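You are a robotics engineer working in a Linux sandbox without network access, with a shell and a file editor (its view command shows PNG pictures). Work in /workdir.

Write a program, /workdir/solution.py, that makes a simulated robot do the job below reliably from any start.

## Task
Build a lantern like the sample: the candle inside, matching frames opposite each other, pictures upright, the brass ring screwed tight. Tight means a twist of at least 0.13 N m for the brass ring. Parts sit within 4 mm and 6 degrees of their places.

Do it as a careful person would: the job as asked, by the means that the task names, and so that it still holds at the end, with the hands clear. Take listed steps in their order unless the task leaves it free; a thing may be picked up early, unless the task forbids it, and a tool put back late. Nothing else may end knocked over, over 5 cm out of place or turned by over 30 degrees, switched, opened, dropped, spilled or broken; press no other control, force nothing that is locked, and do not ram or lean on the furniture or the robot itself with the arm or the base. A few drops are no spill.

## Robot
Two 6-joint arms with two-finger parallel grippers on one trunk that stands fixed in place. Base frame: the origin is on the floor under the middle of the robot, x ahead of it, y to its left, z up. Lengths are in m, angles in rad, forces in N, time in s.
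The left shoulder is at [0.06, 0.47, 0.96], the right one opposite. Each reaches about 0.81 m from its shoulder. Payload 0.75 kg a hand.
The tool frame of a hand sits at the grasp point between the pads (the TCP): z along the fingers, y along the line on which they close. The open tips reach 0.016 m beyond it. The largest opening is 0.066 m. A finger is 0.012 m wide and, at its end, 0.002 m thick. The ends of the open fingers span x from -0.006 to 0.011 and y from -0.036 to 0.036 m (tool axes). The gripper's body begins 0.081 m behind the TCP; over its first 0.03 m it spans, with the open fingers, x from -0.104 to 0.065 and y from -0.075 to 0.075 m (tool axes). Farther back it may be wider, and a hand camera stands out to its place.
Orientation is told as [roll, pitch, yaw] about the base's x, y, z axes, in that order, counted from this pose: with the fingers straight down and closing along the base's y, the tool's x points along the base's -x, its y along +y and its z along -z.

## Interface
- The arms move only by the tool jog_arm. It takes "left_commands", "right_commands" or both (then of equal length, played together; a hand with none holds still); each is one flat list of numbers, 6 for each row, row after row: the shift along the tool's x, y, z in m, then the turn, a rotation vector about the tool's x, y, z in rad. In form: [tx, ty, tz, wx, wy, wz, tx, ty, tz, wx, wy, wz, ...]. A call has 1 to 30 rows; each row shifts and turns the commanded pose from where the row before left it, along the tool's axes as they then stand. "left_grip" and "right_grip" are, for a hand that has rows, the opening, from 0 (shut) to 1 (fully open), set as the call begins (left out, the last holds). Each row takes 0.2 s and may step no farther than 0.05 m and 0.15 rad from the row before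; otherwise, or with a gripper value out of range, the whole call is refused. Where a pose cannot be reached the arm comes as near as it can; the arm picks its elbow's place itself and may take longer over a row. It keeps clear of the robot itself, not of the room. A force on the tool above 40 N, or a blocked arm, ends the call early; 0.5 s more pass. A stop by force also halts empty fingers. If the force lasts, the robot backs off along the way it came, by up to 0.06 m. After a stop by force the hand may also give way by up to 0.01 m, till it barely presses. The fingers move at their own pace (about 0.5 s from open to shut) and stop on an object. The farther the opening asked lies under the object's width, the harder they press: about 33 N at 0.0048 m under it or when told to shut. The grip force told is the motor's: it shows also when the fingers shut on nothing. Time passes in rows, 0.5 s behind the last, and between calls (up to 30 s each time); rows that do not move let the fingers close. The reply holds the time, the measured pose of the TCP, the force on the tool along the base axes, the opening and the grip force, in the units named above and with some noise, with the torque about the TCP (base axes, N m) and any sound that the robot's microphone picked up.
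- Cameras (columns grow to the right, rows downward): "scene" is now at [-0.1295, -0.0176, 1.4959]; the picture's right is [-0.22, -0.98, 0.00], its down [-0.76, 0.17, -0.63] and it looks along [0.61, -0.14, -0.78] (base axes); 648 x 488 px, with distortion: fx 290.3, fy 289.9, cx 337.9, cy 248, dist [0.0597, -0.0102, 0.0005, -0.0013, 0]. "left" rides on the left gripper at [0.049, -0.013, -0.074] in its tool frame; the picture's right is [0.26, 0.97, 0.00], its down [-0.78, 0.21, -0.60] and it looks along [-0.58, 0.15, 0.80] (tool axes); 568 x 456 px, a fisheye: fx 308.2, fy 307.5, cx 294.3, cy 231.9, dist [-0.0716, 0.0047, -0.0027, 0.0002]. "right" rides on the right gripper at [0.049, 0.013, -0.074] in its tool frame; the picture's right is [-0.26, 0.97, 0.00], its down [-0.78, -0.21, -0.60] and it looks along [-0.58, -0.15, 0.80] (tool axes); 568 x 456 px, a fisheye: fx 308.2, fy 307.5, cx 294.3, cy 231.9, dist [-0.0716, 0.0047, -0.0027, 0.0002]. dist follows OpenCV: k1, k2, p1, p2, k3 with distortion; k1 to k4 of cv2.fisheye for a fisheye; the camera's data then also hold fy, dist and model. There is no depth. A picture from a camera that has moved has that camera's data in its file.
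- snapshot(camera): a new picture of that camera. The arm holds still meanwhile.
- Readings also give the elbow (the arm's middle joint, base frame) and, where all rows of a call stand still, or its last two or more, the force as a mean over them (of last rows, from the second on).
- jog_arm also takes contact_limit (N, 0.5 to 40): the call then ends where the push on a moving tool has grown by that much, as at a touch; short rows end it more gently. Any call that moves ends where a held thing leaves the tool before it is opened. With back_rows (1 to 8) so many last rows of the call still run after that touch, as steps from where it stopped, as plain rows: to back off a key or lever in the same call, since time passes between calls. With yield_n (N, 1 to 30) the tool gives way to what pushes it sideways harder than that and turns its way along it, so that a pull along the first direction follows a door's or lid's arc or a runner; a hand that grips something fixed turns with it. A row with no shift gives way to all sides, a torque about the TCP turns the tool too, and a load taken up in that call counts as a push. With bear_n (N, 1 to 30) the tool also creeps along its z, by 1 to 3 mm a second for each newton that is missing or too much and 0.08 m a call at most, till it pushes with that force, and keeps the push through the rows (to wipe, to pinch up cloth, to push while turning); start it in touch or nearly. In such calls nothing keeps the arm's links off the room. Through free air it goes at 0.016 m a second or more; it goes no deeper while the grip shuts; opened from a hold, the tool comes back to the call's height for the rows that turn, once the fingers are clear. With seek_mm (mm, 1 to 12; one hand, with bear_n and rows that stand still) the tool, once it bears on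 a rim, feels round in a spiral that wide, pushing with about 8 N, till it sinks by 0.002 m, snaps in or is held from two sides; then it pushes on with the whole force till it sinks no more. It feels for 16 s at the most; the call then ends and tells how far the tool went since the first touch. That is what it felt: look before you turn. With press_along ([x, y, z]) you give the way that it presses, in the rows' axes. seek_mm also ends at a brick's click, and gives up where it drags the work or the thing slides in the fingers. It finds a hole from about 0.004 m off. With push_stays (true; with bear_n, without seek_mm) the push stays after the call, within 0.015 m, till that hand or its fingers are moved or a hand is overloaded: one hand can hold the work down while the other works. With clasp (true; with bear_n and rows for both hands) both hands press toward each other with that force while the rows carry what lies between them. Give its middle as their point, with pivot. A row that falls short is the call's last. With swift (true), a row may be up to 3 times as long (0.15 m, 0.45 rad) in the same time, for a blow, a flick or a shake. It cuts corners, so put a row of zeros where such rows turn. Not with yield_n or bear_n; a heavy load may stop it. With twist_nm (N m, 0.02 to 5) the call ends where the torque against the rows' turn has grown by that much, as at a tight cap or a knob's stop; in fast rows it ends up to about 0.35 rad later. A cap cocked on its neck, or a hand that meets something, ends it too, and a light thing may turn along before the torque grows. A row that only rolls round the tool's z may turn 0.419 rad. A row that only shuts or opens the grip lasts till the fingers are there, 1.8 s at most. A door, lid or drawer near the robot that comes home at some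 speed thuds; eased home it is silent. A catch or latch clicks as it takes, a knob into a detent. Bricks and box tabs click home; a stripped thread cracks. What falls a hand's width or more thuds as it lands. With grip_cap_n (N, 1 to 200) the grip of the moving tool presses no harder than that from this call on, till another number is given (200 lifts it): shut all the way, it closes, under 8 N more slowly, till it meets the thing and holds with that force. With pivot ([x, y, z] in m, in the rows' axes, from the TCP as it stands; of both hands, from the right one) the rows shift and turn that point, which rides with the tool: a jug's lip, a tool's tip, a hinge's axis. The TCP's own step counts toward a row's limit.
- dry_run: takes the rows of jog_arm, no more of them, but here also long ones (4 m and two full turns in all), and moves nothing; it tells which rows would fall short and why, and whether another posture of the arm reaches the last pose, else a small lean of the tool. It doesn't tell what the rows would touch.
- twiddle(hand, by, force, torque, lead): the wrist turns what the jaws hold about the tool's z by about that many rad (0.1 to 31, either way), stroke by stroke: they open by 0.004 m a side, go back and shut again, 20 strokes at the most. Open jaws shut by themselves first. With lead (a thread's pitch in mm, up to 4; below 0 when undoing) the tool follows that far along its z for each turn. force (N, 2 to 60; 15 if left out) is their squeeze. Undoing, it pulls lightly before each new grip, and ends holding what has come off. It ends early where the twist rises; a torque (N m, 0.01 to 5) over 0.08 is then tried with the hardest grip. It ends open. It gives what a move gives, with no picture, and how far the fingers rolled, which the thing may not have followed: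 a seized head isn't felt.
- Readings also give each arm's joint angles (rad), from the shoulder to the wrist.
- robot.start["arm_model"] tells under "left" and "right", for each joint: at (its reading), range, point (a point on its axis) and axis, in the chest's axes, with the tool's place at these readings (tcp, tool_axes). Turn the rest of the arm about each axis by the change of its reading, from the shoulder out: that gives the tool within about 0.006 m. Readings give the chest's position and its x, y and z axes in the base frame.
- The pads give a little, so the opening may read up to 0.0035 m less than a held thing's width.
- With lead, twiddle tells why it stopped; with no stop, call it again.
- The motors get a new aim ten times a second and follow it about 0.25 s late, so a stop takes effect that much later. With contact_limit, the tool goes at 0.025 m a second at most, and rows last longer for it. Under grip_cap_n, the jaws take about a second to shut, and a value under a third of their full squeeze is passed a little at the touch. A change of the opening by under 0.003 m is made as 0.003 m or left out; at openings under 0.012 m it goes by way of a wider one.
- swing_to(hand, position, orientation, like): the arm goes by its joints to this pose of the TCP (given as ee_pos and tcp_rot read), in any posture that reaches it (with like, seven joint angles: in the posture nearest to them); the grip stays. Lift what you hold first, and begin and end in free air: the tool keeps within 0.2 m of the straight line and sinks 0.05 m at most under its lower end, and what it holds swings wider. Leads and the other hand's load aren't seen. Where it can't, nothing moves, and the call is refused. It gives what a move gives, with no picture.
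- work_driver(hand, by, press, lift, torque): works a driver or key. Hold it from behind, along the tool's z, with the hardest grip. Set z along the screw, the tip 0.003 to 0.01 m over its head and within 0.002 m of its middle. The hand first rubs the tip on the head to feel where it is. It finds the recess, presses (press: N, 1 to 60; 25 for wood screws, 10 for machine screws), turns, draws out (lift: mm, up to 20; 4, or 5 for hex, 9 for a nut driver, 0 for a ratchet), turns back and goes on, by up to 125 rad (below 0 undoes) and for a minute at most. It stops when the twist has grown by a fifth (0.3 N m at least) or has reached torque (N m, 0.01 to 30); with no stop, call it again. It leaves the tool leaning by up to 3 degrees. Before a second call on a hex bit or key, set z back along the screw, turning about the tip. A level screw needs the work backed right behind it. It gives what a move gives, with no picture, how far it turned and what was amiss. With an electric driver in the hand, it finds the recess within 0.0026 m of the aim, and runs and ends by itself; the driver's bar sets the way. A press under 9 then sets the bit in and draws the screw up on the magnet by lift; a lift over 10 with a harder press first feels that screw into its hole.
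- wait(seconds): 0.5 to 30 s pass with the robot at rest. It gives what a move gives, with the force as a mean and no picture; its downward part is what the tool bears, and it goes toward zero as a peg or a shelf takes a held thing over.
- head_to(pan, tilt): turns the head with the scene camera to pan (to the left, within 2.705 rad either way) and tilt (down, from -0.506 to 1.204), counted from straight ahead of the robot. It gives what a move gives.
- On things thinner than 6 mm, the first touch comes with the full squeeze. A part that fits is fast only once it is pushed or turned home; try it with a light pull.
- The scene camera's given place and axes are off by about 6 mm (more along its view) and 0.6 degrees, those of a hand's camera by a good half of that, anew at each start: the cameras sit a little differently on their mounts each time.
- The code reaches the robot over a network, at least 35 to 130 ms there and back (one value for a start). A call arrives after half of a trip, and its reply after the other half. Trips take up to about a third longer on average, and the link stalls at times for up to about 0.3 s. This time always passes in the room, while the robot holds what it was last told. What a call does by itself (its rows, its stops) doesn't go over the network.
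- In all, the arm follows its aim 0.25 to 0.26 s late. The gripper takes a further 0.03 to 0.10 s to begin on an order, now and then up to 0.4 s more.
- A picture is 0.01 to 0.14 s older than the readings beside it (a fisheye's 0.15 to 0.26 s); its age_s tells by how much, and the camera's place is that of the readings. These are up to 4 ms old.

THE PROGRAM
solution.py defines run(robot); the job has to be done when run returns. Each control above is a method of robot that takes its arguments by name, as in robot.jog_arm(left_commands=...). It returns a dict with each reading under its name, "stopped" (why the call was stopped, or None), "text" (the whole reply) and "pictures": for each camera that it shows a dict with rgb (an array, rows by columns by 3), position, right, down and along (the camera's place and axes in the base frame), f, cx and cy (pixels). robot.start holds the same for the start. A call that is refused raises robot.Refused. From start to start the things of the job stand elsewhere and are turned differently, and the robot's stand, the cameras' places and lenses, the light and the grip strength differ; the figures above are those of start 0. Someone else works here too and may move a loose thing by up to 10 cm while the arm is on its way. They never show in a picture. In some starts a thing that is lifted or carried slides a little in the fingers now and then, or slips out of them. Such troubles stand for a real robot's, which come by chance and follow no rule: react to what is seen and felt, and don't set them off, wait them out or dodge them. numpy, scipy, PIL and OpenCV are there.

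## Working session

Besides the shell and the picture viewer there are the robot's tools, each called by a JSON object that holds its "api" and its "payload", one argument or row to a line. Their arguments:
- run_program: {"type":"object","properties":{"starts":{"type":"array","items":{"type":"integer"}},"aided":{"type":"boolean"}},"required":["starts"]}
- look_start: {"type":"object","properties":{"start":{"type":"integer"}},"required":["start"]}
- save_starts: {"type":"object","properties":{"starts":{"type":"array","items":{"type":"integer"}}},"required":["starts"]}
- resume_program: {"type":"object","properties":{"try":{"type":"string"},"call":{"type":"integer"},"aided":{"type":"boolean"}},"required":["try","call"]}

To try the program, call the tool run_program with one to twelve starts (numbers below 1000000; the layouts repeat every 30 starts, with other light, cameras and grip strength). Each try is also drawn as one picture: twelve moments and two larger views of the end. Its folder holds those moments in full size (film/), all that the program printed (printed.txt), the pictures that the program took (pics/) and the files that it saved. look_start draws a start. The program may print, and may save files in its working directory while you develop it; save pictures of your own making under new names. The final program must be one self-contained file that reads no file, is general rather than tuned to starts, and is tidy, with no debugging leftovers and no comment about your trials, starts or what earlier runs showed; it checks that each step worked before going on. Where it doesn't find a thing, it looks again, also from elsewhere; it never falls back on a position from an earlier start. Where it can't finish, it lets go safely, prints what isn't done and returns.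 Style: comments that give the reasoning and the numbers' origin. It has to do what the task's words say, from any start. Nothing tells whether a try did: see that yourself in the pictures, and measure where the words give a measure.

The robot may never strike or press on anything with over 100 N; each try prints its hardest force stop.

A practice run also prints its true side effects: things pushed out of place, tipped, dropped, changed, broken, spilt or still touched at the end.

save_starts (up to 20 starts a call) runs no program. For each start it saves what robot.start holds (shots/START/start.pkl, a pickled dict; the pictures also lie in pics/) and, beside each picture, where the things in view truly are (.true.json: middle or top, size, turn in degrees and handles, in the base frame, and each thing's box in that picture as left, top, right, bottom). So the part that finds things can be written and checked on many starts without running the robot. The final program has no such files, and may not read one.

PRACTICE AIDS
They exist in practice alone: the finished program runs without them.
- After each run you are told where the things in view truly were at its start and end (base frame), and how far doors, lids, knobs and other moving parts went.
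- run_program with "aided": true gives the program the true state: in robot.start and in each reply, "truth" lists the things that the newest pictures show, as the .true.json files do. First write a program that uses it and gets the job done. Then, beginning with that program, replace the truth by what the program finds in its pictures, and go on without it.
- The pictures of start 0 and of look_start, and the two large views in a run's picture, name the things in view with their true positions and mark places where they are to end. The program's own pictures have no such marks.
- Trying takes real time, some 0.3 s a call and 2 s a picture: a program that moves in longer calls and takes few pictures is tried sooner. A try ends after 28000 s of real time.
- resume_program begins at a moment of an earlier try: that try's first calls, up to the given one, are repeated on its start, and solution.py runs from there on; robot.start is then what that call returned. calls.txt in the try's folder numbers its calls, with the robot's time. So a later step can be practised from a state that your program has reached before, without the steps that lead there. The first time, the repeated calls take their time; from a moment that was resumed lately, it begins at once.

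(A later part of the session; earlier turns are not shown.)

```bash
cd /workdir && cat src/a_geometry.py src/b_arm.py
```

```text
import collections
import functools
import itertools

import cv2
import numpy as np
from scipy.optimize import least_squares
from scipy.spatial import ConvexHull
from scipy.spatial.transform import Rotation

MM = 0.001
DEG = np.pi / 180
X, Y, Z = np.eye(3)


class Trouble(Exception):
    """A step did not work; the message says what was seen or felt."""


# ---------------------------------------------------------------- geometry
# A pose is a 4 x 4 matrix; a twist is a shift and a rotation vector.

def shift(x=0.0, y=0.0, z=0.0):
    T = np.eye(4)
    T[:3, 3] = x, y, z
    return T


def turn(vector):
    T = np.eye(4)
    T[:3, :3] = cv2.Rodrigues(np.asarray(vector, float))[0]
    return T


def frame(origin, x, y, z):
    T = shift(*origin)
    T[:3, :3] = np.column_stack([x, y, z])
    return T


def twist(six):
    return shift(*six[:3]) @ turn(six[3:])


def twist_of(T):
    return np.r_[T[:3, 3], Rotation.from_matrix(T[:3, :3]).as_rotvec()]


def inv(T):
    return np.linalg.inv(T)


def carry(T, points):
    return np.asarray(points) @ T[:3, :3].T + T[:3, 3]


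def unit(v):
    return v / (np.linalg.norm(v, axis=-1, keepdims=True) + 1e-12)


def norm(v):
    return np.linalg.norm(v, axis=-1)


def wrap(angle, period=2 * np.pi):
    return (angle + period / 2) % period - period / 2


def heading(v):
    return np.arctan2(v[1], v[0])


def level(azimuth):
    return np.array([np.cos(azimuth), np.sin(azimuth), 0.0])


def standing(position, yaw):
    return shift(*position) @ turn(yaw * Z)


def spun(T, degrees):
    """A pose, turned about the plumb line by each of some angles."""
    return [standing(T[:3, 3], angle * DEG) @ shift(*-T[:3, 3]) @ T
            for angle in degrees]


def lean_of(T):
    """The angle between a thing's own z and the vertical."""
    return np.arccos(np.clip(T[2, 2], -1, 1))


def pointing(position, azimuth, tilt):
    """A tool pose with level jaws: the fingers point down, tilted towards
    the azimuth, and the hand's camera is on the side that they come from."""
    return standing(position, azimuth) @ turn((np.pi - tilt) * Y)


# -------------------------------------------------------------------- arms
# Link lengths and joint ranges as robot.start["arm_model"] gives them.
ELBOW = np.array([0.0595, 0.0, 0.3])
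FOREARM = 0.3
WRIST_TO_TCP = 0.1998
JOINT_LOW = np.array([-3.054, -1.815, 0.035, -3.054, -1.833, -3.054])
JOINT_HIGH = np.array([3.054, 1.222, 3.107, 3.054, 2.199, 3.054])
STRETCH = 0.598        # shoulder to wrist; the elbow is straight at 0.606
OPENING = 0.066
PADS_AT = 0.007        # the pads' middle, beyond the TCP
STIFFNESS = np.array([300, 265, 227, 100, 100, 100])    # N m a radian
STRIDE = 0.025         # of a row in free air


class Arm:
    """One arm, moved in true coordinates.

    Two things lie between a command and the true tool: the dead band of each
    joint, which shows in the readings, and an offset of each joint, which
    shows only in pictures (see Survey). Both are taken out here.
    """

    def __init__(self, link, hand):
        self.link, self.hand = link, hand
        side = 1 if hand == 'left' else -1
        self.shoulder = np.array([0.06, 0.47 * side, 0.9601])
        self.sense = np.array([-side, 1, 1, -side, 1, -side])
        self.offsets = np.zeros(6)
        self.read(link.robot.start)
        picture = link.robot.start['pictures'][hand]
        self.told_mount = inv(self.fk(self.q)) @ camera_pose(picture)
        self.mount = self.told_mount.copy()
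        self.load = None                # the Body in the jaws,
        self.hold = np.eye(4)           # its pose in the tool frame,
        self.grasp = np.eye(4)          # the grip that was meant,
        self.held_width = 0.0           # and the opening that it gave
        self.stopped = False            # whether the command may be astray
        self.resume(self.fk(self.q))

    def resume(self, command):
        """Take up from a commanded pose that the robot has set itself."""
        self.command, self.goal = command, self.tool()
        self.aim = self.q.copy()        # the joint readings that are meant
        self.trim = np.zeros(6)         # what feedback has added to them
        self.push = np.zeros(6)         # and what makes the tool press
        self.way = np.zeros(6)          # the edge of its band a joint is at

    def elbow(self, q):
        return (shift(*self.shoulder) @ turn(q[0] * Z) @ turn(q[1] * Y)
                @ shift(*ELBOW) @ turn(q[2] * Y))

    def fk(self, q):
        return (self.elbow(q) @ shift(z=FOREARM) @ turn(q[3] * Z)
                @ turn(q[4] * Y) @ turn(q[5] * Z) @ shift(z=WRIST_TO_TCP))

    def jacobian(self, q, tip=np.eye(4)):
        back = inv(self.fk(q) @ tip)
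        return np.column_stack([twist_of(back @ self.fk(q + d) @ tip) / 1e-6
                                for d in np.eye(6) * 1e-6])

    def wrist(self, T):
        return T[:3, 3] - WRIST_TO_TCP * T[:3, 2]

    def stretch(self, T):
        return norm(self.wrist(T) - self.shoulder)

    def ik(self, T):
        """Joint angles with the elbow up and the wrist bent down."""
        w = self.wrist(T) - self.shoulder
        upper = norm(ELBOW)
        cosine = (w @ w - upper ** 2 - FOREARM ** 2) / (2 * upper * FOREARM)
        bend = np.arccos(np.clip(cosine, -1, 1))
        crank = np.arctan2(ELBOW[0], ELBOW[2])
        rise = np.arctan2(norm(w[:2]), w[2]) - np.arctan2(
            FOREARM * np.sin(bend), upper + FOREARM * np.cos(bend))
        M = (turn(heading(w) * Z) @ turn((rise + bend) * Y)).T @ T
        return np.array([heading(w), rise - crank, bend + crank,
                         np.arctan2(M[1, 2], M[0, 2]),
                         np.arccos(np.clip(M[2, 2], -1, 1)),
                         np.arctan2(M[2, 1], -M[2, 0])])

    def reaches(self, T, spare=0.0):
        """Whether a true pose is in reach, with some metres to spare, and
        clear of the arm's own foot, its stops and the straight wrist."""
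        q = self.ik(T) - self.offsets
        margin = 0.05 + 5 * spare
        return (self.stretch(T) < STRETCH - spare
                and norm(T[:2, 3] - self.shoulder[:2]) > 0.2
                and 0.42 < q[2] < 2.65 - margin
                and q[4] > 0.15 + margin and abs(q[3]) < 2.0
                and (q > JOINT_LOW + margin).all()
                and (q < JOINT_HIGH - margin).all())

    def read(self, reply):
        # Angles are told to 0.1 degree but the TCP's place to 0.1 mm, so the
        # joints are mended to agree with that place.
        q = np.delete(reply[self.hand + '_joint angles'], 2) * self.sense
        T = self.fk(q)
        J = self.jacobian(q)[:3]
        off = T[:3, :3].T @ (reply[self.hand + '_ee_pos'] - T[:3, 3])
        self.q = q + J.T @ np.linalg.solve(J @ J.T + 0.005 * np.eye(3), off)
        self.width = reply[self.hand + '_gripper_width']
        self.squeeze = reply[self.hand + '_finger_force']
        self.force = np.array(reply[self.hand + '_ft_force'])
        self.torque = np.array(reply[self.hand + '_ft_torque'])

    def tool(self):
        return self.fk(self.q + self.offsets)

    def bodies(self, T, width=None):
        """The hand and the forearm with the tool at a pose: with the jaws
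        open so wide, or else as they are and with their load."""
        bodies = [Body('hand', hand_shape(round(width or self.width, 3)), T),
                  Body('forearm', FOREARM_SHAPE, self.elbow(self.ik(T)))]
        if self.load and not width:
            bodies.append(Body('load', self.load.shape, T @ self.hold))
        return bodies

    def raised(self, T, rise):
        """The pose so much higher, drawn in if that is out of reach."""
        T = shift(z=rise) @ T
        w = self.wrist(T) - self.shoulder
        limit = np.sqrt(max((STRETCH - 5 * MM) ** 2 - w[2] ** 2, 0.01))
        return shift(*w[:2] * min(limit / norm(w[:2]) - 1, 0)) @ T

    def swing(self, T):
        """Go by the joints. This also ties the command to a known pose."""
        rpy = Rotation.from_matrix(T[:3, :3] @ np.diag([-1, 1, -1]))
        self.link.call('swing_to', hand=self.hand, position=T[:3, 3].tolist(),
                       orientation=rpy.as_euler('xyz').tolist(),
                       like=np.insert(self.ik(T) * self.sense, 2, 0).tolist())
        self.resume(T)
        self.stopped = False

    def line(self, start, goal, step):
        """Poses from start to goal, or None if one is out of reach. The wrist
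        goes straight, since that line never leaves the ball of reach."""
        spin = twist_of(inv(start) @ goal)[3:]
        length = norm(goal[:3, 3] - start[:3, 3])
        a, b = self.wrist(start), self.wrist(goal)
        spins = [spin]
        if norm(spin) > 1.5:            # the wrist's stop may be in the way
            spins.append(spin - 2 * np.pi * unit(spin))
        for spin in spins:
            count = int(np.ceil(max(length, norm(spin) / 4, 1e-6) / step))
            poses = []
            for s in np.arange(1, count + 1) / count:
                T = start @ turn(s * spin)
                T[:3, 3] = a + s * (b - a) + WRIST_TO_TCP * T[:3, 2]
                poses.append(T)
            joints = np.array([self.ik(T) for T in [start] + poses])
            if (abs(np.diff(joints, axis=0)).max() < 0.7
                    and all(self.reaches(T, -3 * MM) for T in poses[1:])
                    and self.reaches(goal, -3 * MM)):
                return poses
        return None

    def play(self, commands, **options):
        """Send commanded poses as rows; True if they all ran."""
        rows = []
        for T in commands:
            six = twist_of(inv(self.command) @ T)
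            count = int(max(norm(six[:3]) / 0.048, norm(six[3:]) / 0.14)) + 1
            start = self.command
            for s in np.arange(1, count + 1) / count:
                ahead = start @ twist(s * six)
                rows.append(twist_of(inv(self.command) @ ahead))
                self.command = ahead
        for first in range(0, len(rows), 30):
            options[self.hand + '_commands'] = np.ravel(
                rows[first:first + 30]).tolist()
            reply = self.link.call('jog_arm', **options)
            if reply['stopped'] or 'out of reach' in reply['text']:
                self.resume(self.fk(self.q))
                self.stopped = True
                return False
        return True

    def band(self, q):
        """Friction leaves each joint anywhere in a band beside its command.
        These are the bands' middles and half widths (rad), fitted to logged
        moves. The shoulder's grows with the lever of the arm's weight."""
        T = self.fk(q)
        middle = (0.35 * self.elbow(q)[:3, 3] + 0.4 * self.wrist(T)
                  + 0.25 * T[:3, 3])
        lever = (middle - self.shoulder) @ level(q[0])
        return (np.array([0.8, 4 + 50 * lever, 6.5, 0, 0.5, 0]) * 1e-3,
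                np.array([2.3, 6 + 35 * lever, 7, 2.5, 2.5, 2.5]) * 1e-3)

    def drive(self, aims, rest, **options):
        """Take the joints through a list of readings, then rest for some
        rows. The command of a joint that reverses jumps across its band."""
        commands = []
        for aim in aims:
            moving = abs(aim - self.aim) > 4e-4
            way = np.where(moving, np.sign(aim - self.aim), self.way)
            middle, half = self.band(aim)
            if not commands and (way != self.way).any():
                commands.append(self.fk(self.aim - middle + way * half))
            self.way, self.aim = way, np.where(moving, aim, self.aim)
            commands.append(self.fk(self.aim - middle + way * half))
        if not self.play(commands + commands[-1:] * rest, **options):
            raise Trouble(f'the {self.hand} arm was stopped on its way')

    def path(self, start, goals, step=STRIDE):
        """Poses through the goals, with a halt at each corner, which the
        lagging arm would cut otherwise."""
        poses = []
        for a, b in zip([start, *goals], goals):
            leg = self.line(a, b, step)
            if leg is None:
                return None
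            poses += [a] + leg
        return poses

    def move(self, *goals, step=STRIDE, rest=0, **options):
        """Go through true poses, by so many metres a row. A goal beyond a
        contact is a gentle push, of about 0.4 N a millimetre."""
        poses = self.path(self.goal, goals, step)
        if poses is None:
            raise Trouble(f'a pose is out of reach of the {self.hand} arm')
        self.goal = poses[-1]
        extra = self.trim + self.push - self.offsets
        self.drive([self.ik(T) + extra for T in poses[1:]], rest, **options)

    def miss(self, tip=np.eye(4)):
        """The twist from a point that rides with the tool to its goal."""
        return twist_of(inv(self.tool() @ tip) @ self.goal @ tip)

    def learn(self, gain, tip=np.eye(4)):
        """Trim the next moves by a share of what the last one has missed.
        Errors that hardly move the point are scatter, and are left."""
        weight = np.array([1, 1, 1, 0.1, 0.1, 0.1])
        J = weight[:, None] * self.jacobian(self.q, tip)
        self.trim += np.linalg.solve(J.T @ J + 6e-4 * np.eye(6),
                                     J.T @ (weight * gain * self.miss(tip)))

    def glide(self, goals, tip=np.eye(4)):
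        """Come down through goals in a row, in free air. The joints then
        keep their ways, so that their misses stay alike and can be trimmed
        away, down to the 0.5 mm by which each row scatters."""
        for goal in goals:
            self.move(goal, step=0.008, rest=1)
            # A stretched arm misses its height by up to 9 mm.
            if (self.tool() - goal)[2, 3] > 14 * MM:
                raise Trouble(f'the {self.hand} hand has met something')
            self.learn(0.5, tip)

    def press(self, force):
        """Bear straight down on what the tool touches, from now on. A lower
        goal would also shove it outward, by 0.6 mm a millimetre; so each
        joint is set back by just the torque that this force asks of it."""
        J = self.jacobian(self.q)[:3]
        self.push = -force * self.tool()[2, :3] @ J / STIFFNESS
        self.move(self.goal, rest=2)

    def relax(self):
        """Stop pushing, and stay where the tool has got to. The slight rise
        turns the shoulder's friction round, so that the hand is easy to lift."""
        self.goal = self.tool()
        self.trim[:] = self.push[:] = 0
        self.move(shift(z=0.5 * MM) @ self.goal, rest=1)

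    def jiggle(self):
        """Shake the load by some 2 mm and 1 degree, with the waist and the
        wrist. The other joints hold still, and so keep up their push."""
        beats = np.sin(np.outer(np.arange(1, 17), [1, 0, 0, 0, 2, 3]) * np.pi / 8)
        self.drive(self.aim + beats * [0.003, 0, 0, 0, 0.005, 0.02], 1)

    def roll(self, angle):
        """Turn the last joint alone, so that the others keep up their push."""
        self.goal = self.goal @ turn(angle * Z)
        self.drive([self.aim + angle * np.eye(6)[5]], 0)

    def grip(self, width):
        """Set the jaws' opening (m); 0 shuts them on what is between."""
        self.play([self.command], grip_cap_n=200,
                  **{self.hand + '_grip': float(min(width / OPENING, 1))})


def camera_pose(picture):
    T = frame(picture['position'], picture['right'], picture['down'],
              picture['along'])
    return twist(twist_of(T))


class Link:
    """The robot, with the arms' readings kept up to date."""

    def __init__(self, robot):
        self.robot = robot
        self.arms = [Arm(self, 'left'), Arm(self, 'right')]

    def call(self, name, **arguments):
        try:
            reply = getattr(self.robot, name)(**arguments)
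        except self.robot.Refused as refusal:
            raise Trouble(f'{name} was refused: {refusal}') from None
        if 'left_ee_pos' in reply:
            for arm in self.arms:
                arm.read(reply)
        return reply
```

```bash
cd /workdir && cat src/c_shapes.py src/d_vision.py
```

```text
# ------------------------------------------------------------------ shapes

def box(length, width, low, high, x=0.0, y=0.0):
    return [(x + i * length / 2, y + j * width / 2, z)
            for i in (-1, 1) for j in (-1, 1) for z in (low, high)]


class Shape:
    """A rigid model: convex solids, which hide and block, and points along
    its edges, which are sought in pictures. Each point has the way its edge
    runs, the normals of the two faces that meet there, and a colour. A point
    with a radius lies on the centre line of a round part instead."""

    def __init__(self):
        self.solids, self.corners, self.colours = [], [], []
        self.points = np.zeros((0, 13))
        self.dots = np.zeros((0, 3))        # along the solids' edges

    def point(self, at, along, first, second, colour, radius=0.0):
        self.points = np.vstack([self.points,
                                 np.r_[at, along, first, second, radius]])
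        self.colours.append(colour)

    def edge(self, a, b, first, second, colour, radius=0.0, pitch=4 * MM):
        a, b = np.array(a), np.array(b)
        inset = 2.5 * MM / norm(b - a)          # blur rounds the corners off
        for s in np.linspace(inset, 1 - inset, int(norm(b - a) / pitch) + 1):
            self.point(a + s * (b - a), unit(b - a), first, second, colour,
                       radius)

    def solid(self, corners, colour=None):
        hull = ConvexHull(corners)
        self.corners.append(np.array(corners))
        self.solids.append(np.unique(hull.equations.round(6), axis=0))
        normals = hull.equations[:, :3]
        for i, others in enumerate(hull.neighbors):
            for k, j in enumerate(others):
                if i < j and normals[i] @ normals[j] < 0.99:
                    a, b = hull.points[np.delete(hull.simplices[i], k)]
                    self.dots = np.vstack([self.dots, np.linspace(
                        a, b, int(norm(b - a) / 0.015) + 2)])
                    if colour and norm(b - a) > 7 * MM:
                        self.edge(a, b, normals[i], normals[j], colour)
        self.dots = np.unique(self.dots.round(5), axis=0)
        self.middle = self.dots.mean(axis=0)
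        self.radius = norm(self.dots - self.middle).max()
        return self

    def outside(self, points):
        """How far the nearest point lies outside (less, off a corner)."""
        return min((planes[:, :3] @ points.T + planes[:, 3:]).max(0).min()
                   for planes in self.solids)

    def hole(self, T, length, width, colour):
        """The rim of an oblong hole in the face that is T's x-y plane."""
        corners = carry(T, [(i * length / 2, j * width / 2, 0) for i, j in
                            ((-1, -1), (1, -1), (1, 1), (-1, 1))])
        for a, b in zip(corners, np.roll(corners, -1, axis=0)):
            self.edge(a, b, T[:3, 2], np.cross(T[:3, 2], unit(b - a)), colour)

    def rim(self, radius, z, face, outward, colour):
        for angle in np.arange(32) * np.pi / 16:
            out = level(angle)
            self.point(radius * out + z * Z, np.cross(Z, out), face * Z,
                       outward * out, colour)

    def cylinder(self, radius, low, high, colour, top_colour, bevel=0.0):
        self.solid([radius * level(angle) + z * Z for z in (low, high)
                    for angle in np.arange(12) * np.pi / 6])
        self.rim(radius, low, -1, 1, colour)
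        self.rim(radius - bevel, high, 1, 1, top_colour)
        for side in (-1, 1):
            self.edge(low * Z, high * Z, Z, Z, colour, side * radius, 2 * MM)
        return self

    def add(self, other, T):
        for corners in other.corners:
            self.solid(carry(T, corners))
        points = other.points.copy()
        for k in range(0, 12, 3):
            points[:, k:k + 3] = points[:, k:k + 3] @ T[:3, :3].T
        points[:, :3] += T[:3, 3]
        self.points = np.vstack([self.points, points])
        self.colours += other.colours
        return self


class Body:
    """A shape at a pose. Its doubt is the spread of the twist, in its own
    axes, by which that pose may be wrong."""

    def __init__(self, name, shape, T, doubt=None):
        self.name, self.shape, self.doubt = name, shape, doubt
        self.riders = []        # the bodies that stand in it and move with it
        self.support = 0.0      # the share of its edges that a fit has found
        self.relabel(T)

    def relabel(self, T):
        """Call another of a symmetrical body's equal poses its own."""
        self._T = T

    @property
    def T(self):
        return self._T

    @T.setter
    def T(self, T):
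        for rider in self.riders:
            rider.T = T @ inv(self._T) @ rider.T
        self._T = T

    def whole(self, doubt):
        """This body and its riders as one."""
        shape = Shape().add(self.shape, np.eye(4))
        for rider in self.riders:
            shape.add(rider.shape, inv(self.T) @ rider.T)
        return Body(self.name, shape, self.T, doubt)

    def gap(self, other):
        """About how far two bodies are apart; below 0 if they overlap."""
        a, b = self.shape, other.shape
        apart = (norm(carry(self.T, a.middle) - carry(other.T, b.middle))
                 - a.radius - b.radius)
        if apart > 0.04:
            return apart
        T = inv(self.T) @ other.T
        return min(a.outside(carry(T, b.dots)),
                   b.outside(carry(inv(T), a.dots)))


# The parts' measures (m), taken from close pictures. Each has its origin in
# the middle of its underside.
TABLE, TRAY_FLOOR = 0.75, 0.756
BASE_SIDE, BASE_HIGH = 0.136, 0.026
HOLES_AT, HOLE_DEEP = 0.050, 0.012      # sockets and slots, from the middle
POST_SIDE, POST_LONG = 0.016, 0.116
FRAME_WIDE, FRAME_THICK, FRAME_LONG = 0.076, 0.012, 0.114
CANDLE_RADIUS, CANDLE_LONG = 0.019, 0.060
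WINDOW, WINDOW_AT = (0.056, 0.086), 0.061
CAP_SIDE, CAP_TOP, STUD_TOP = 0.0357, 0.0578, 0.066
EAVE_AT, CAP_AT, SKIRT_DEEP = 0.0128, 0.0388, 0.008
NUT_RADIUS, NUT_HIGH = 0.012, 0.011
EYE_AT, EYE_RADIUS, WIRE_RADIUS = 0.0295, 0.015, 0.0028
QUARTERS = [turn(k * np.pi / 2 * Z) for k in range(4)]
HALVES = QUARTERS[::2]


def base_shape():
    shape = Shape().solid(box(BASE_SIDE, BASE_SIDE, 0, BASE_HIGH), 'wood')
    for quarter in QUARTERS:
        shape.hole(quarter @ shift(HOLES_AT, HOLES_AT, BASE_HIGH),
                   0.0167, 0.0167, 'wood')
        shape.hole(quarter @ shift(0, HOLES_AT, BASE_HIGH),
                   0.0767, 0.0127, 'wood')
    shape.rim(0.0196, BASE_HIGH, 1, -1, 'wood')
    return shape


def chamfered(length, width, high):
    """A bar whose ends taper by 1 mm a side over their last 2 mm."""
    return (box(length, width, 2 * MM, high - 2 * MM)
            + box(length - 2 * MM, width - 2 * MM, 0, high))


def frame_shape(colour):
    """Four rails round a clear pane, whose picture hides its middle."""
    whole = Shape().solid(chamfered(FRAME_WIDE, FRAME_THICK, FRAME_LONG), colour)
    shape = Shape()
    shape.points, shape.colours = whole.points, whole.colours
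    low, high = WINDOW_AT + np.array([-0.5, 0.5]) * WINDOW[1]
    rail = (FRAME_WIDE - WINDOW[0]) / 2
    for side in (-1, 1):
        shape.hole(shift(0, side * FRAME_THICK / 2, WINDOW_AT)
                   @ turn(-side * np.pi / 2 * X), *WINDOW, colour)
        shape.solid(box(rail, FRAME_THICK, 1 * MM, FRAME_LONG - 1 * MM,
                        side * (FRAME_WIDE - rail) / 2))
    for ends in ((1 * MM, low), (high, FRAME_LONG - 1 * MM)):
        shape.solid(box(FRAME_WIDE, FRAME_THICK, *ends))
    return shape.solid(box(0.036, 1 * MM, low + 0.02, high - 0.02))


def roof_shape():
    shape = Shape().solid(box(0.146, 0.146, EAVE_AT, EAVE_AT)
                          + box(CAP_SIDE, CAP_SIDE, CAP_AT, CAP_AT), 'red')
    shape.solid(box(0.136, 0.136, 0, EAVE_AT + 1 * MM), 'red')     # the skirt
    shape.solid(box(CAP_SIDE, CAP_SIDE, CAP_AT, CAP_TOP), 'white')
    return shape.solid(box(0.004, 0.004, CAP_TOP, STUD_TOP))


def ring_shape():
    """An eye nut: the eye stands on the nut, in the x-z plane."""
    shape = Shape().cylinder(NUT_RADIUS, 0, NUT_HIGH, 'yellow', 'brass')
    for angle in np.linspace(-70, 250, 28) * DEG:
        out = np.array([np.cos(angle), 0, np.sin(angle)])
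        for side in (-1, 1):
            shape.point(EYE_AT * Z + EYE_RADIUS * out, np.cross(Y, out), Z, Z,
                        'brass', side * WIRE_RADIUS)
    # The eye hides nothing of itself, so its solid is a mere leaf.
    return shape.solid([EYE_AT * Z + side * 0.2 * MM * Y
                        + (EYE_RADIUS + WIRE_RADIUS) * level(angle)[[0, 2, 1]]
                        for angle in np.arange(8) * np.pi / 4
                        for side in (-1, 1)])


def finger_shape(width):
    """The fingers in the tool frame, so far apart. Their measures (mm), and
    those of the rest of the hand, are from the other hand's pictures."""
    shape = Shape()
    for side in (-1, 1):
        shape.solid([(x * MM, side * (width / 2 + y * MM), z * MM)
                     for xs, ys, z in (((-4, 9), (0, 2), 16),
                                       ((-23, 27), (1, 25), -42),
                                       ((-17, 21), (3, 27), -81))
                     for x in xs for y in ys])
    return shape


@functools.lru_cache(None)
def hand_shape(width):
    """The fingers with the rail, the camera, the bracket and the wrist."""
    shape = finger_shape(width)
    for length, wide, low, high, x in ((58, 146, -102, -81, -1),
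                                       (28, 52, -88, -66, 52),
                                       (80, 50, -137, -95, -70),
                                       (66, 66, -225, -102, 0)):
        shape.solid(np.array(box(length, wide, low, high, x)) * MM)
    return shape


BASE, ROOF, RING = base_shape(), roof_shape(), ring_shape()
POST = Shape().solid(chamfered(POST_SIDE, POST_SIDE, POST_LONG), 'red')
FRAMES = {colour: frame_shape(colour) for colour in ('white', 'green')}
CANDLE = Shape().cylinder(CANDLE_RADIUS, 0, CANDLE_LONG, 'tan', 'cream', 1 * MM)
# The sample is known by its roof, which its pedestal lifts to this height.
SAMPLE_ROOF = 0.898
SAMPLE = (Shape().add(ROOF, np.eye(4)).add(RING, shift(z=CAP_TOP))
          .solid(box(0.14, 0.14, TABLE - SAMPLE_ROOF, 0)))
FOREARM_SHAPE = Shape().solid(box(0.07, 0.07, -0.03, FOREARM))
BOARD = Shape().solid(box(0.19, 0.21, 0, 0.018))
# The board's x runs from the frames to the posts, its y along their rows.
POST_PLACES = [shift(0.058, k * 0.052, 0.007) for k in (-1.5, -0.5, 0.5, 1.5)]
FRAME_PLACES = [shift(-0.093) @ place for place in POST_PLACES]


# ------------------------------------------------------------------ seeing

def soft(x):
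    return 0.5 + 0.5 * np.tanh(x)


class View:
    """A hand camera's picture, with the pose that it was taken from."""

    def __init__(self, picture, T, doubt):
        self.T, self.doubt = T, doubt
        self.focal = np.array([picture['f'], picture['fy']], np.float32)
        self.centre = np.array([picture['cx'], picture['cy']], np.float32)
        self.lens = [float(k) for k in picture['dist']]
        self.rgb = cv2.GaussianBlur(picture['rgb'].astype(np.float32) + 6,
                                    (0, 0), 0.6)
        rows, columns = np.indices(self.rgb.shape[:2])
        # The fisheye's picture ends in a circle of some 290 px.
        self.free = (np.hypot(columns - self.centre[0], rows - self.centre[1])
                     < 280).astype(np.uint8)
        self.free[:4] = self.free[-4:] = self.free[:, :4] = self.free[:, -4:] = 0
        self.near = []          # bodies that hide things from this camera
        self.likes, self.maps = {}, {}

    def project(self, P):
        """Pixels of points in the camera's axes (OpenCV's fisheye model)."""
        r = np.hypot(P[..., 0], P[..., 1]) + 1e-9
        angle = np.minimum(np.arctan2(r, P[..., 2]), 1.5)
        a2, k = angle * angle, self.lens
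        bent = angle * (1 + a2 * (k[0] + a2 * (k[1] + a2 * (k[2] + a2 * k[3]))))
        return P[..., :2] * (bent / r)[..., None] * self.focal + self.centre

    def index(self, pixels):
        high, wide = self.free.shape
        return ((pixels[..., 1] + 0.5).astype(np.int32).clip(0, high - 1),
                (pixels[..., 0] + 0.5).astype(np.int32).clip(0, wide - 1))

    def blank(self, shape, T):
        """Leave out the part of the picture that a shape covers."""
        for corners in shape.corners:
            P = carry(inv(self.T) @ T, corners)
            P = np.vstack([(P[:, None] * s + P * (1 - s)).reshape(-1, 3)
                           for s in (0.15, 0.3, 0.5)])
            P = P[P[:, 2] > 0.3 * norm(P)]
            if len(P):
                outline = cv2.convexHull(self.project(P).astype(np.int32))
                cv2.fillConvexPoly(self.free, outline, 0)
                cv2.polylines(self.free, [outline], True, 0, 9)

    def like(self, colour):
        """How much each pixel looks like a colour, from 0 to 1. Ratios of the
        channels are used, since light and exposure vary; the limits lie
        midway between the parts' colours and those of their surroundings."""
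        if colour not in self.likes:
            r, g, b = cv2.split(cv2.log(self.rgb))
            rg, gb = r - g, g - b
            if colour == 'red':
                like = soft((rg - 0.62) / 0.2)
            elif colour == 'green':
                like = soft((-rg - 0.2) / 0.15)
            elif colour == 'brass':
                like = soft((gb - rg - 0.32) / 0.1) * soft((0.4 - abs(rg - 0.25)) / 0.1)
            elif colour == 'yellow':    # brass that mirrors the red roof
                like = soft((gb - 0.35) / 0.1)
            elif colour == 'white':
                like = soft((0.3 - abs(rg + gb)) / 0.12) * soft((g - 4) / 0.3)
            elif colour == 'cream':
                like = (soft((0.3 - abs(rg + gb)) / 0.08)
                        * soft((g - cv2.blur(g, (61, 61)) - 0.15) / 0.1))
            elif colour == 'tan':
                like = soft((0.14 - abs(gb - 0.33)) / 0.05) * soft((0.3 - rg) / 0.06)
            else:       # the base's wood, which is brighter than its holes
                like = (soft((rg + gb - 0.35) / 0.15) * soft((0.7 - rg) / 0.15)
                        * soft((r - cv2.blur(r, (13, 13))) / 0.06 + 0.5))
            self.likes[colour] = like.astype(np.float32)
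        return self.likes[colour]

    def spots(self, colour, height):
        """The places, at a height, of the largest patches of a colour."""
        patches = cv2.morphologyEx((self.like(colour) > 0.5) * self.free,
                                   cv2.MORPH_CLOSE, np.ones((7, 7)))
        _, _, sizes, middles = cv2.connectedComponentsWithStats(patches)
        found = []
        for k in np.argsort(-sizes[1:, 4])[:6] + 1:
            ray = self.T[:3, :3] @ np.r_[cv2.fisheye.undistortPoints(
                ((middles[k] - self.centre) / self.focal)[None, None],
                np.eye(3), np.array(self.lens)).ravel(), 1]
            if sizes[k, 4] > 30 and ray[2] < 0:
                found.append(self.T[:3, 3] + ray * (height - self.T[2, 3]) / ray[2])
        return found

    def edge_maps(self, colour):
        """For 12 outward directions, how near each pixel is to such an edge
        of that colour. They serve the coarse search."""
        if colour not in self.maps:
            like, size = self.like(colour), self.free.shape[::-1]
            smooth = cv2.GaussianBlur(self.rgb, (0, 0), 0.8)
            bright = smooth.mean(axis=2) + 20
            dx = cv2.Sobel(smooth, cv2.CV_32F, 1, 0) / 4
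            dy = cv2.Sobel(smooth, cv2.CV_32F, 0, 1) / 4
            maps = []
            for angle in np.arange(12) * np.pi / 6:
                c, s = float(np.cos(angle)), float(np.sin(angle))
                across = cv2.transform(abs(dx * c + dy * s)
                                       - 0.6 * abs(dy * c - dx * s),
                                       np.ones((1, 3)) / 2)
                inner, outer = [cv2.warpAffine(
                    like, np.array([[1, 0, k * c], [0, 1, k * s]]), size)
                    for k in (2, -2)]
                weight = edge_weight(across.clip(0) / bright, inner, outer)
                weight = cv2.dilate(weight * self.free, np.ones((3, 3)))
                maps.append(cv2.GaussianBlur(weight, (0, 0), 1.5))
            self.maps[colour] = np.array(maps)
        return self.maps[colour]

    def outline(self, shape, T, others=(), every=1):
        """The edge points of a shape that should show from here: their places
        in its own axes, pixels, outward normals in the picture and colours."""
        points = shape.points[::every]
        P, along, first, second = (points[:, k:k + 3] for k in (0, 3, 6, 9))
        radius = points[:, 12:]
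        eye = carry(inv(T), self.T[:3, 3])
        sight = unit(eye - P)
        facing = np.column_stack([(first * sight).sum(1),
                                  (second * sight).sum(1)])
        # Outward is away from the face that is turned most to the camera,
        # and always away from a top face.
        own = (facing[:, 0] > facing[:, 1]) | ((first[:, 2] > 0.99)
                                               & (facing[:, 0] > 0.1))
        out = np.where(own[:, None], second, first)
        out -= (out * first).sum(1)[:, None] * first * own[:, None]
        out -= (out * second).sum(1)[:, None] * second * ~own[:, None]
        side = unit(np.cross(along, sight))
        slope = radius / norm(eye - P)[:, None]
        P = P + radius * (side * np.sqrt(1 - slope ** 2) + sight * slope)
        out = np.where(radius != 0, side * np.sign(radius), out)
        # A crease between two faces in view stands out only if it is sharp,
        # and if neither face is seen at a graze.
        crease = (facing.min(1) > 0.1) & ((first * second).sum(1) < 0.3)
        shown = np.where(radius[:, 0] != 0, abs((along * sight).sum(1)) < 0.96,
                         crease | ((facing.max(1) > 0) & (facing.min(1) < 0)))
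        shown &= ~hidden(shape, eye, P)
        for other in (*others, *self.near):
            to_other = inv(other.T) @ T
            shown &= ~hidden(other.shape, carry(to_other, eye),
                             carry(to_other, P))
        to_camera = inv(self.T) @ T
        pixels, ahead, beside = (self.project(carry(to_camera, P + 1e-4 * d))
                                 for d in (0, along, out))
        normals = unit(ahead - pixels)[:, ::-1] * [-1, 1]
        normals *= np.sign(((beside - pixels) * normals).sum(1))[:, None]
        colours = np.array(shape.colours[::every])
        # Points crowd on an edge that is seen end on, and then count less:
        # one that has 4 px to itself, at a pitch of 4 mm, counts as 1.
        shares = (norm(ahead - pixels) * 10).clip(0, 1.5)
        return [a[shown] for a in (P, pixels, normals, colours, shares)]

    def edges_across(self, pixels, normals, colours, reach):
        """Where edges cross each normal within reach (px), and their worth."""
        steps = np.arange(-reach - 2, reach + 2.1, 0.5)
        line = pixels[:, None] + normals[:, None] * steps[:, None]
        sideways = normals[:, None, ::-1] * [-1.3, 1.3]

        def sample(picture):
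            return sum(cv2.remap(picture, (line + k * sideways).astype(np.float32),
                                 None, cv2.INTER_CUBIC) for k in (-1, 0, 1)) / 3

        rgb, like = sample(self.rgb), np.zeros(line.shape[:2])
        for colour in set(colours):
            like[colours == colour] = sample(self.like(colour))[colours == colour]
        rise = norm(rgb[:, 4:] - rgb[:, :-4])
        before, peak, after = rise[:, 1:-3], rise[:, 2:-2], rise[:, 3:-1]
        at = steps[4:-4] + 0.25 * (before - after) / np.minimum(
            before - 2 * peak + after, -1e-6)
        worth = edge_weight(peak / (rgb[:, 4:-4].mean(axis=2) + 20),
                            like[:, :-8], like[:, 8:])
        worth *= ((peak >= before) & (peak > after)
                  & self.free[self.index(line[:, 4:-4])].astype(bool))
        return at.clip(-reach - 1, reach + 1), worth.clip(0)


def edge_weight(contrast, inner, outer):
    """An edge counts if it stands out of the grain and has the part's colour
    inside, and the more if it has another colour outside."""
    square = contrast * contrast
    return square / (square + 0.012) * inner * (1 - 0.6 * outer)


def hidden(shape, eye, points):
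    """Which points lie behind one of a shape's solids, seen from the eye."""
    result = np.zeros(len(points), bool)
    for planes in shape.solids:
        start = planes[:, :3] @ eye + planes[:, 3] + 0.3 * MM
        rate = (points - eye) @ planes[:, :3].T + 1e-12
        s = -start / rate
        result |= (np.where(rate < 0, s, 0).max(1).clip(0)
                   < np.where(rate > 0, s, 1).min(1).clip(None, 1))
    return result


def sliding(P, gradients):
    """How pixels move along their normals with a twist of the points."""
    return np.hstack([gradients, np.cross(P, gradients)])


def fit(views, bodies, others=(), reaches=(6, 3, 2, 2)):
    """Move bodies and cameras, within their doubts, till the bodies' edges lie
    on the pictures' edges. Each point is drawn to all edges near it, by their
    worth, and "near" shrinks round by round, so that a wrong edge next to the
    right one does no harm. A last unknown takes up the 0.3 px by which blur
    shifts all edges in or out. Returns the covariance of the twists."""
    movers = list(bodies) + list(views)
    starts = [mover.T for mover in movers]
    prior = 1 / np.concatenate([mover.doubt for mover in movers] + [[0.3]]) ** 2
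    for reach in reaches:
        blocks, masked = [], np.zeros(len(bodies))
        for v, view in enumerate(views, len(bodies)):
            for b, body in enumerate(bodies):
                rest = [o for o in (*bodies, *others) if o is not body]
                found = view.outline(body.shape, body.T, rest)
                free = view.free[view.index(found[1])] > 0
                masked[b] += (~free).sum()
                if not free.any():
                    continue
                P, pixels, normals, colours, shares = (a[free] for a in found)
                to_camera = inv(view.T) @ body.T
                C = carry(to_camera, P)
                G = np.column_stack([((view.project(C + d) - pixels) * normals)
                                     .sum(1) / 1e-6 for d in np.eye(3) * 1e-6])
                J = np.zeros((len(P), len(prior)))
                J[:, -1] = 1
                J[:, 6 * b:6 * b + 6] = sliding(P, G @ to_camera[:3, :3])
                J[:, 6 * v:6 * v + 6] = -sliding(C, G)
                blocks.append((J, np.full(len(P), b), shares, *view.edges_across(
                    pixels, normals, colours, reach)))
        if not blocks:
            for body in bodies:
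                body.support = 0
            return np.diag(1 / prior[:-1])
        J, owner, shares, at, worth = (np.concatenate(a) for a in zip(*blocks))
        done = np.concatenate([twist_of(inv(start) @ mover.T)
                               for start, mover in zip(starts, movers)] + [[0]])
        x = np.zeros(len(prior))
        for near in np.geomspace(reach / 2, max(reach / 5, 0.6), 8):
            pull = worth * np.exp(-0.5 * ((at - (J @ x)[:, None]) / near) ** 2)
            total = pull.sum(1) + 1e-9
            weight = shares * total / (total + 0.15) / max(near, 1)
            H = J.T @ (J * weight[:, None]) + np.diag(prior)
            x = np.linalg.solve(
                H, J.T @ (weight * (pull * at).sum(1) / total) - prior * done)
        for mover, six in zip(movers, x[:-1].reshape(-1, 6)):
            mover.T = mover.T @ twist(six)
    for b, body in enumerate(bodies):
        # A few points fit anywhere, so those out of view count a little too.
        mine = shares * (owner == b)
        body.support = (mine @ (total / 0.2).clip(0, 1)
                        / (mine.sum() + 0.15 * masked[b] + 15))
    return np.linalg.inv(H)[:-1, :-1]


def scan(views, shape, poses, span, others=(), count=4):
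    """The likeliest places of a shape that has one of the poses, shifted on
    the table by up to span."""
    step = 0.01 * norm(poses[0][:3, 3] - views[0].T[:3, 3])     # about 3 px
    tile = min(span, 0.04)
    ticks = np.arange(-tile, tile + step / 2, step)
    grid = np.array([(x, y, 0) for x in ticks for y in ticks])
    tiles = int(np.ceil(span / tile - 0.01))
    middles = (2 * np.arange(tiles) - tiles + 1) * tile
    every = len(shape.points) // 250 + 1
    found = []
    for x, y, pose in itertools.product(middles, middles, poses):
        T = shift(x, y) @ pose
        score, shown = np.zeros(len(grid)), np.zeros(len(grid))
        for view in views:
            P, _, normals, colours, _ = view.outline(shape, T, others, every)
            index = view.index(view.project(
                carry(inv(view.T) @ T, P).astype(np.float32)[:, None]
                + (grid @ view.T[:3, :3]).astype(np.float32)))
            way = np.round(heading(normals.T) * 6 / np.pi).astype(int) % 12
            for colour in set(colours):
                mine = colours == colour
                score += view.edge_maps(colour)[
                    way[mine, None], index[0][mine], index[1][mine]].sum(0)
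            shown += 0.7 * view.free[index].sum(0) + 0.3 * len(P)
        score /= shown + 30
        found.append((score.max(), shift(*grid[score.argmax()]) @ T))
    best = []
    for _, T in sorted(found, key=lambda f: -f[0]):
        if len(best) < count and all(
                norm(twist_of(inv(B) @ T) * [1, 1, 1, 0.03, 0.03, 0.03]) > 0.012
                for B in best):
            best.append(T)
    return best


def find(views, body, span, poses=None, others=()):
    """Scan for a body round its pose, or round some other poses, fit the
    likeliest places and keep the best. Returns the fit's covariance."""
    cameras = [view.T for view in views]
    trials = []
    poses = poses or [body.T]
    for T in scan(views, body.shape, poses, span, others) if span else poses:
        body.T = T
        cov = fit(views, [body], others)
        trials.append((body.support, body.T, cov, [view.T for view in views]))
        for view, T in zip(views, cameras):
            view.T = T
    body.support, body.T, cov, cameras = max(trials, key=lambda t: t[0])
    for view, T in zip(views, cameras):
        view.T = T
    return cov
```

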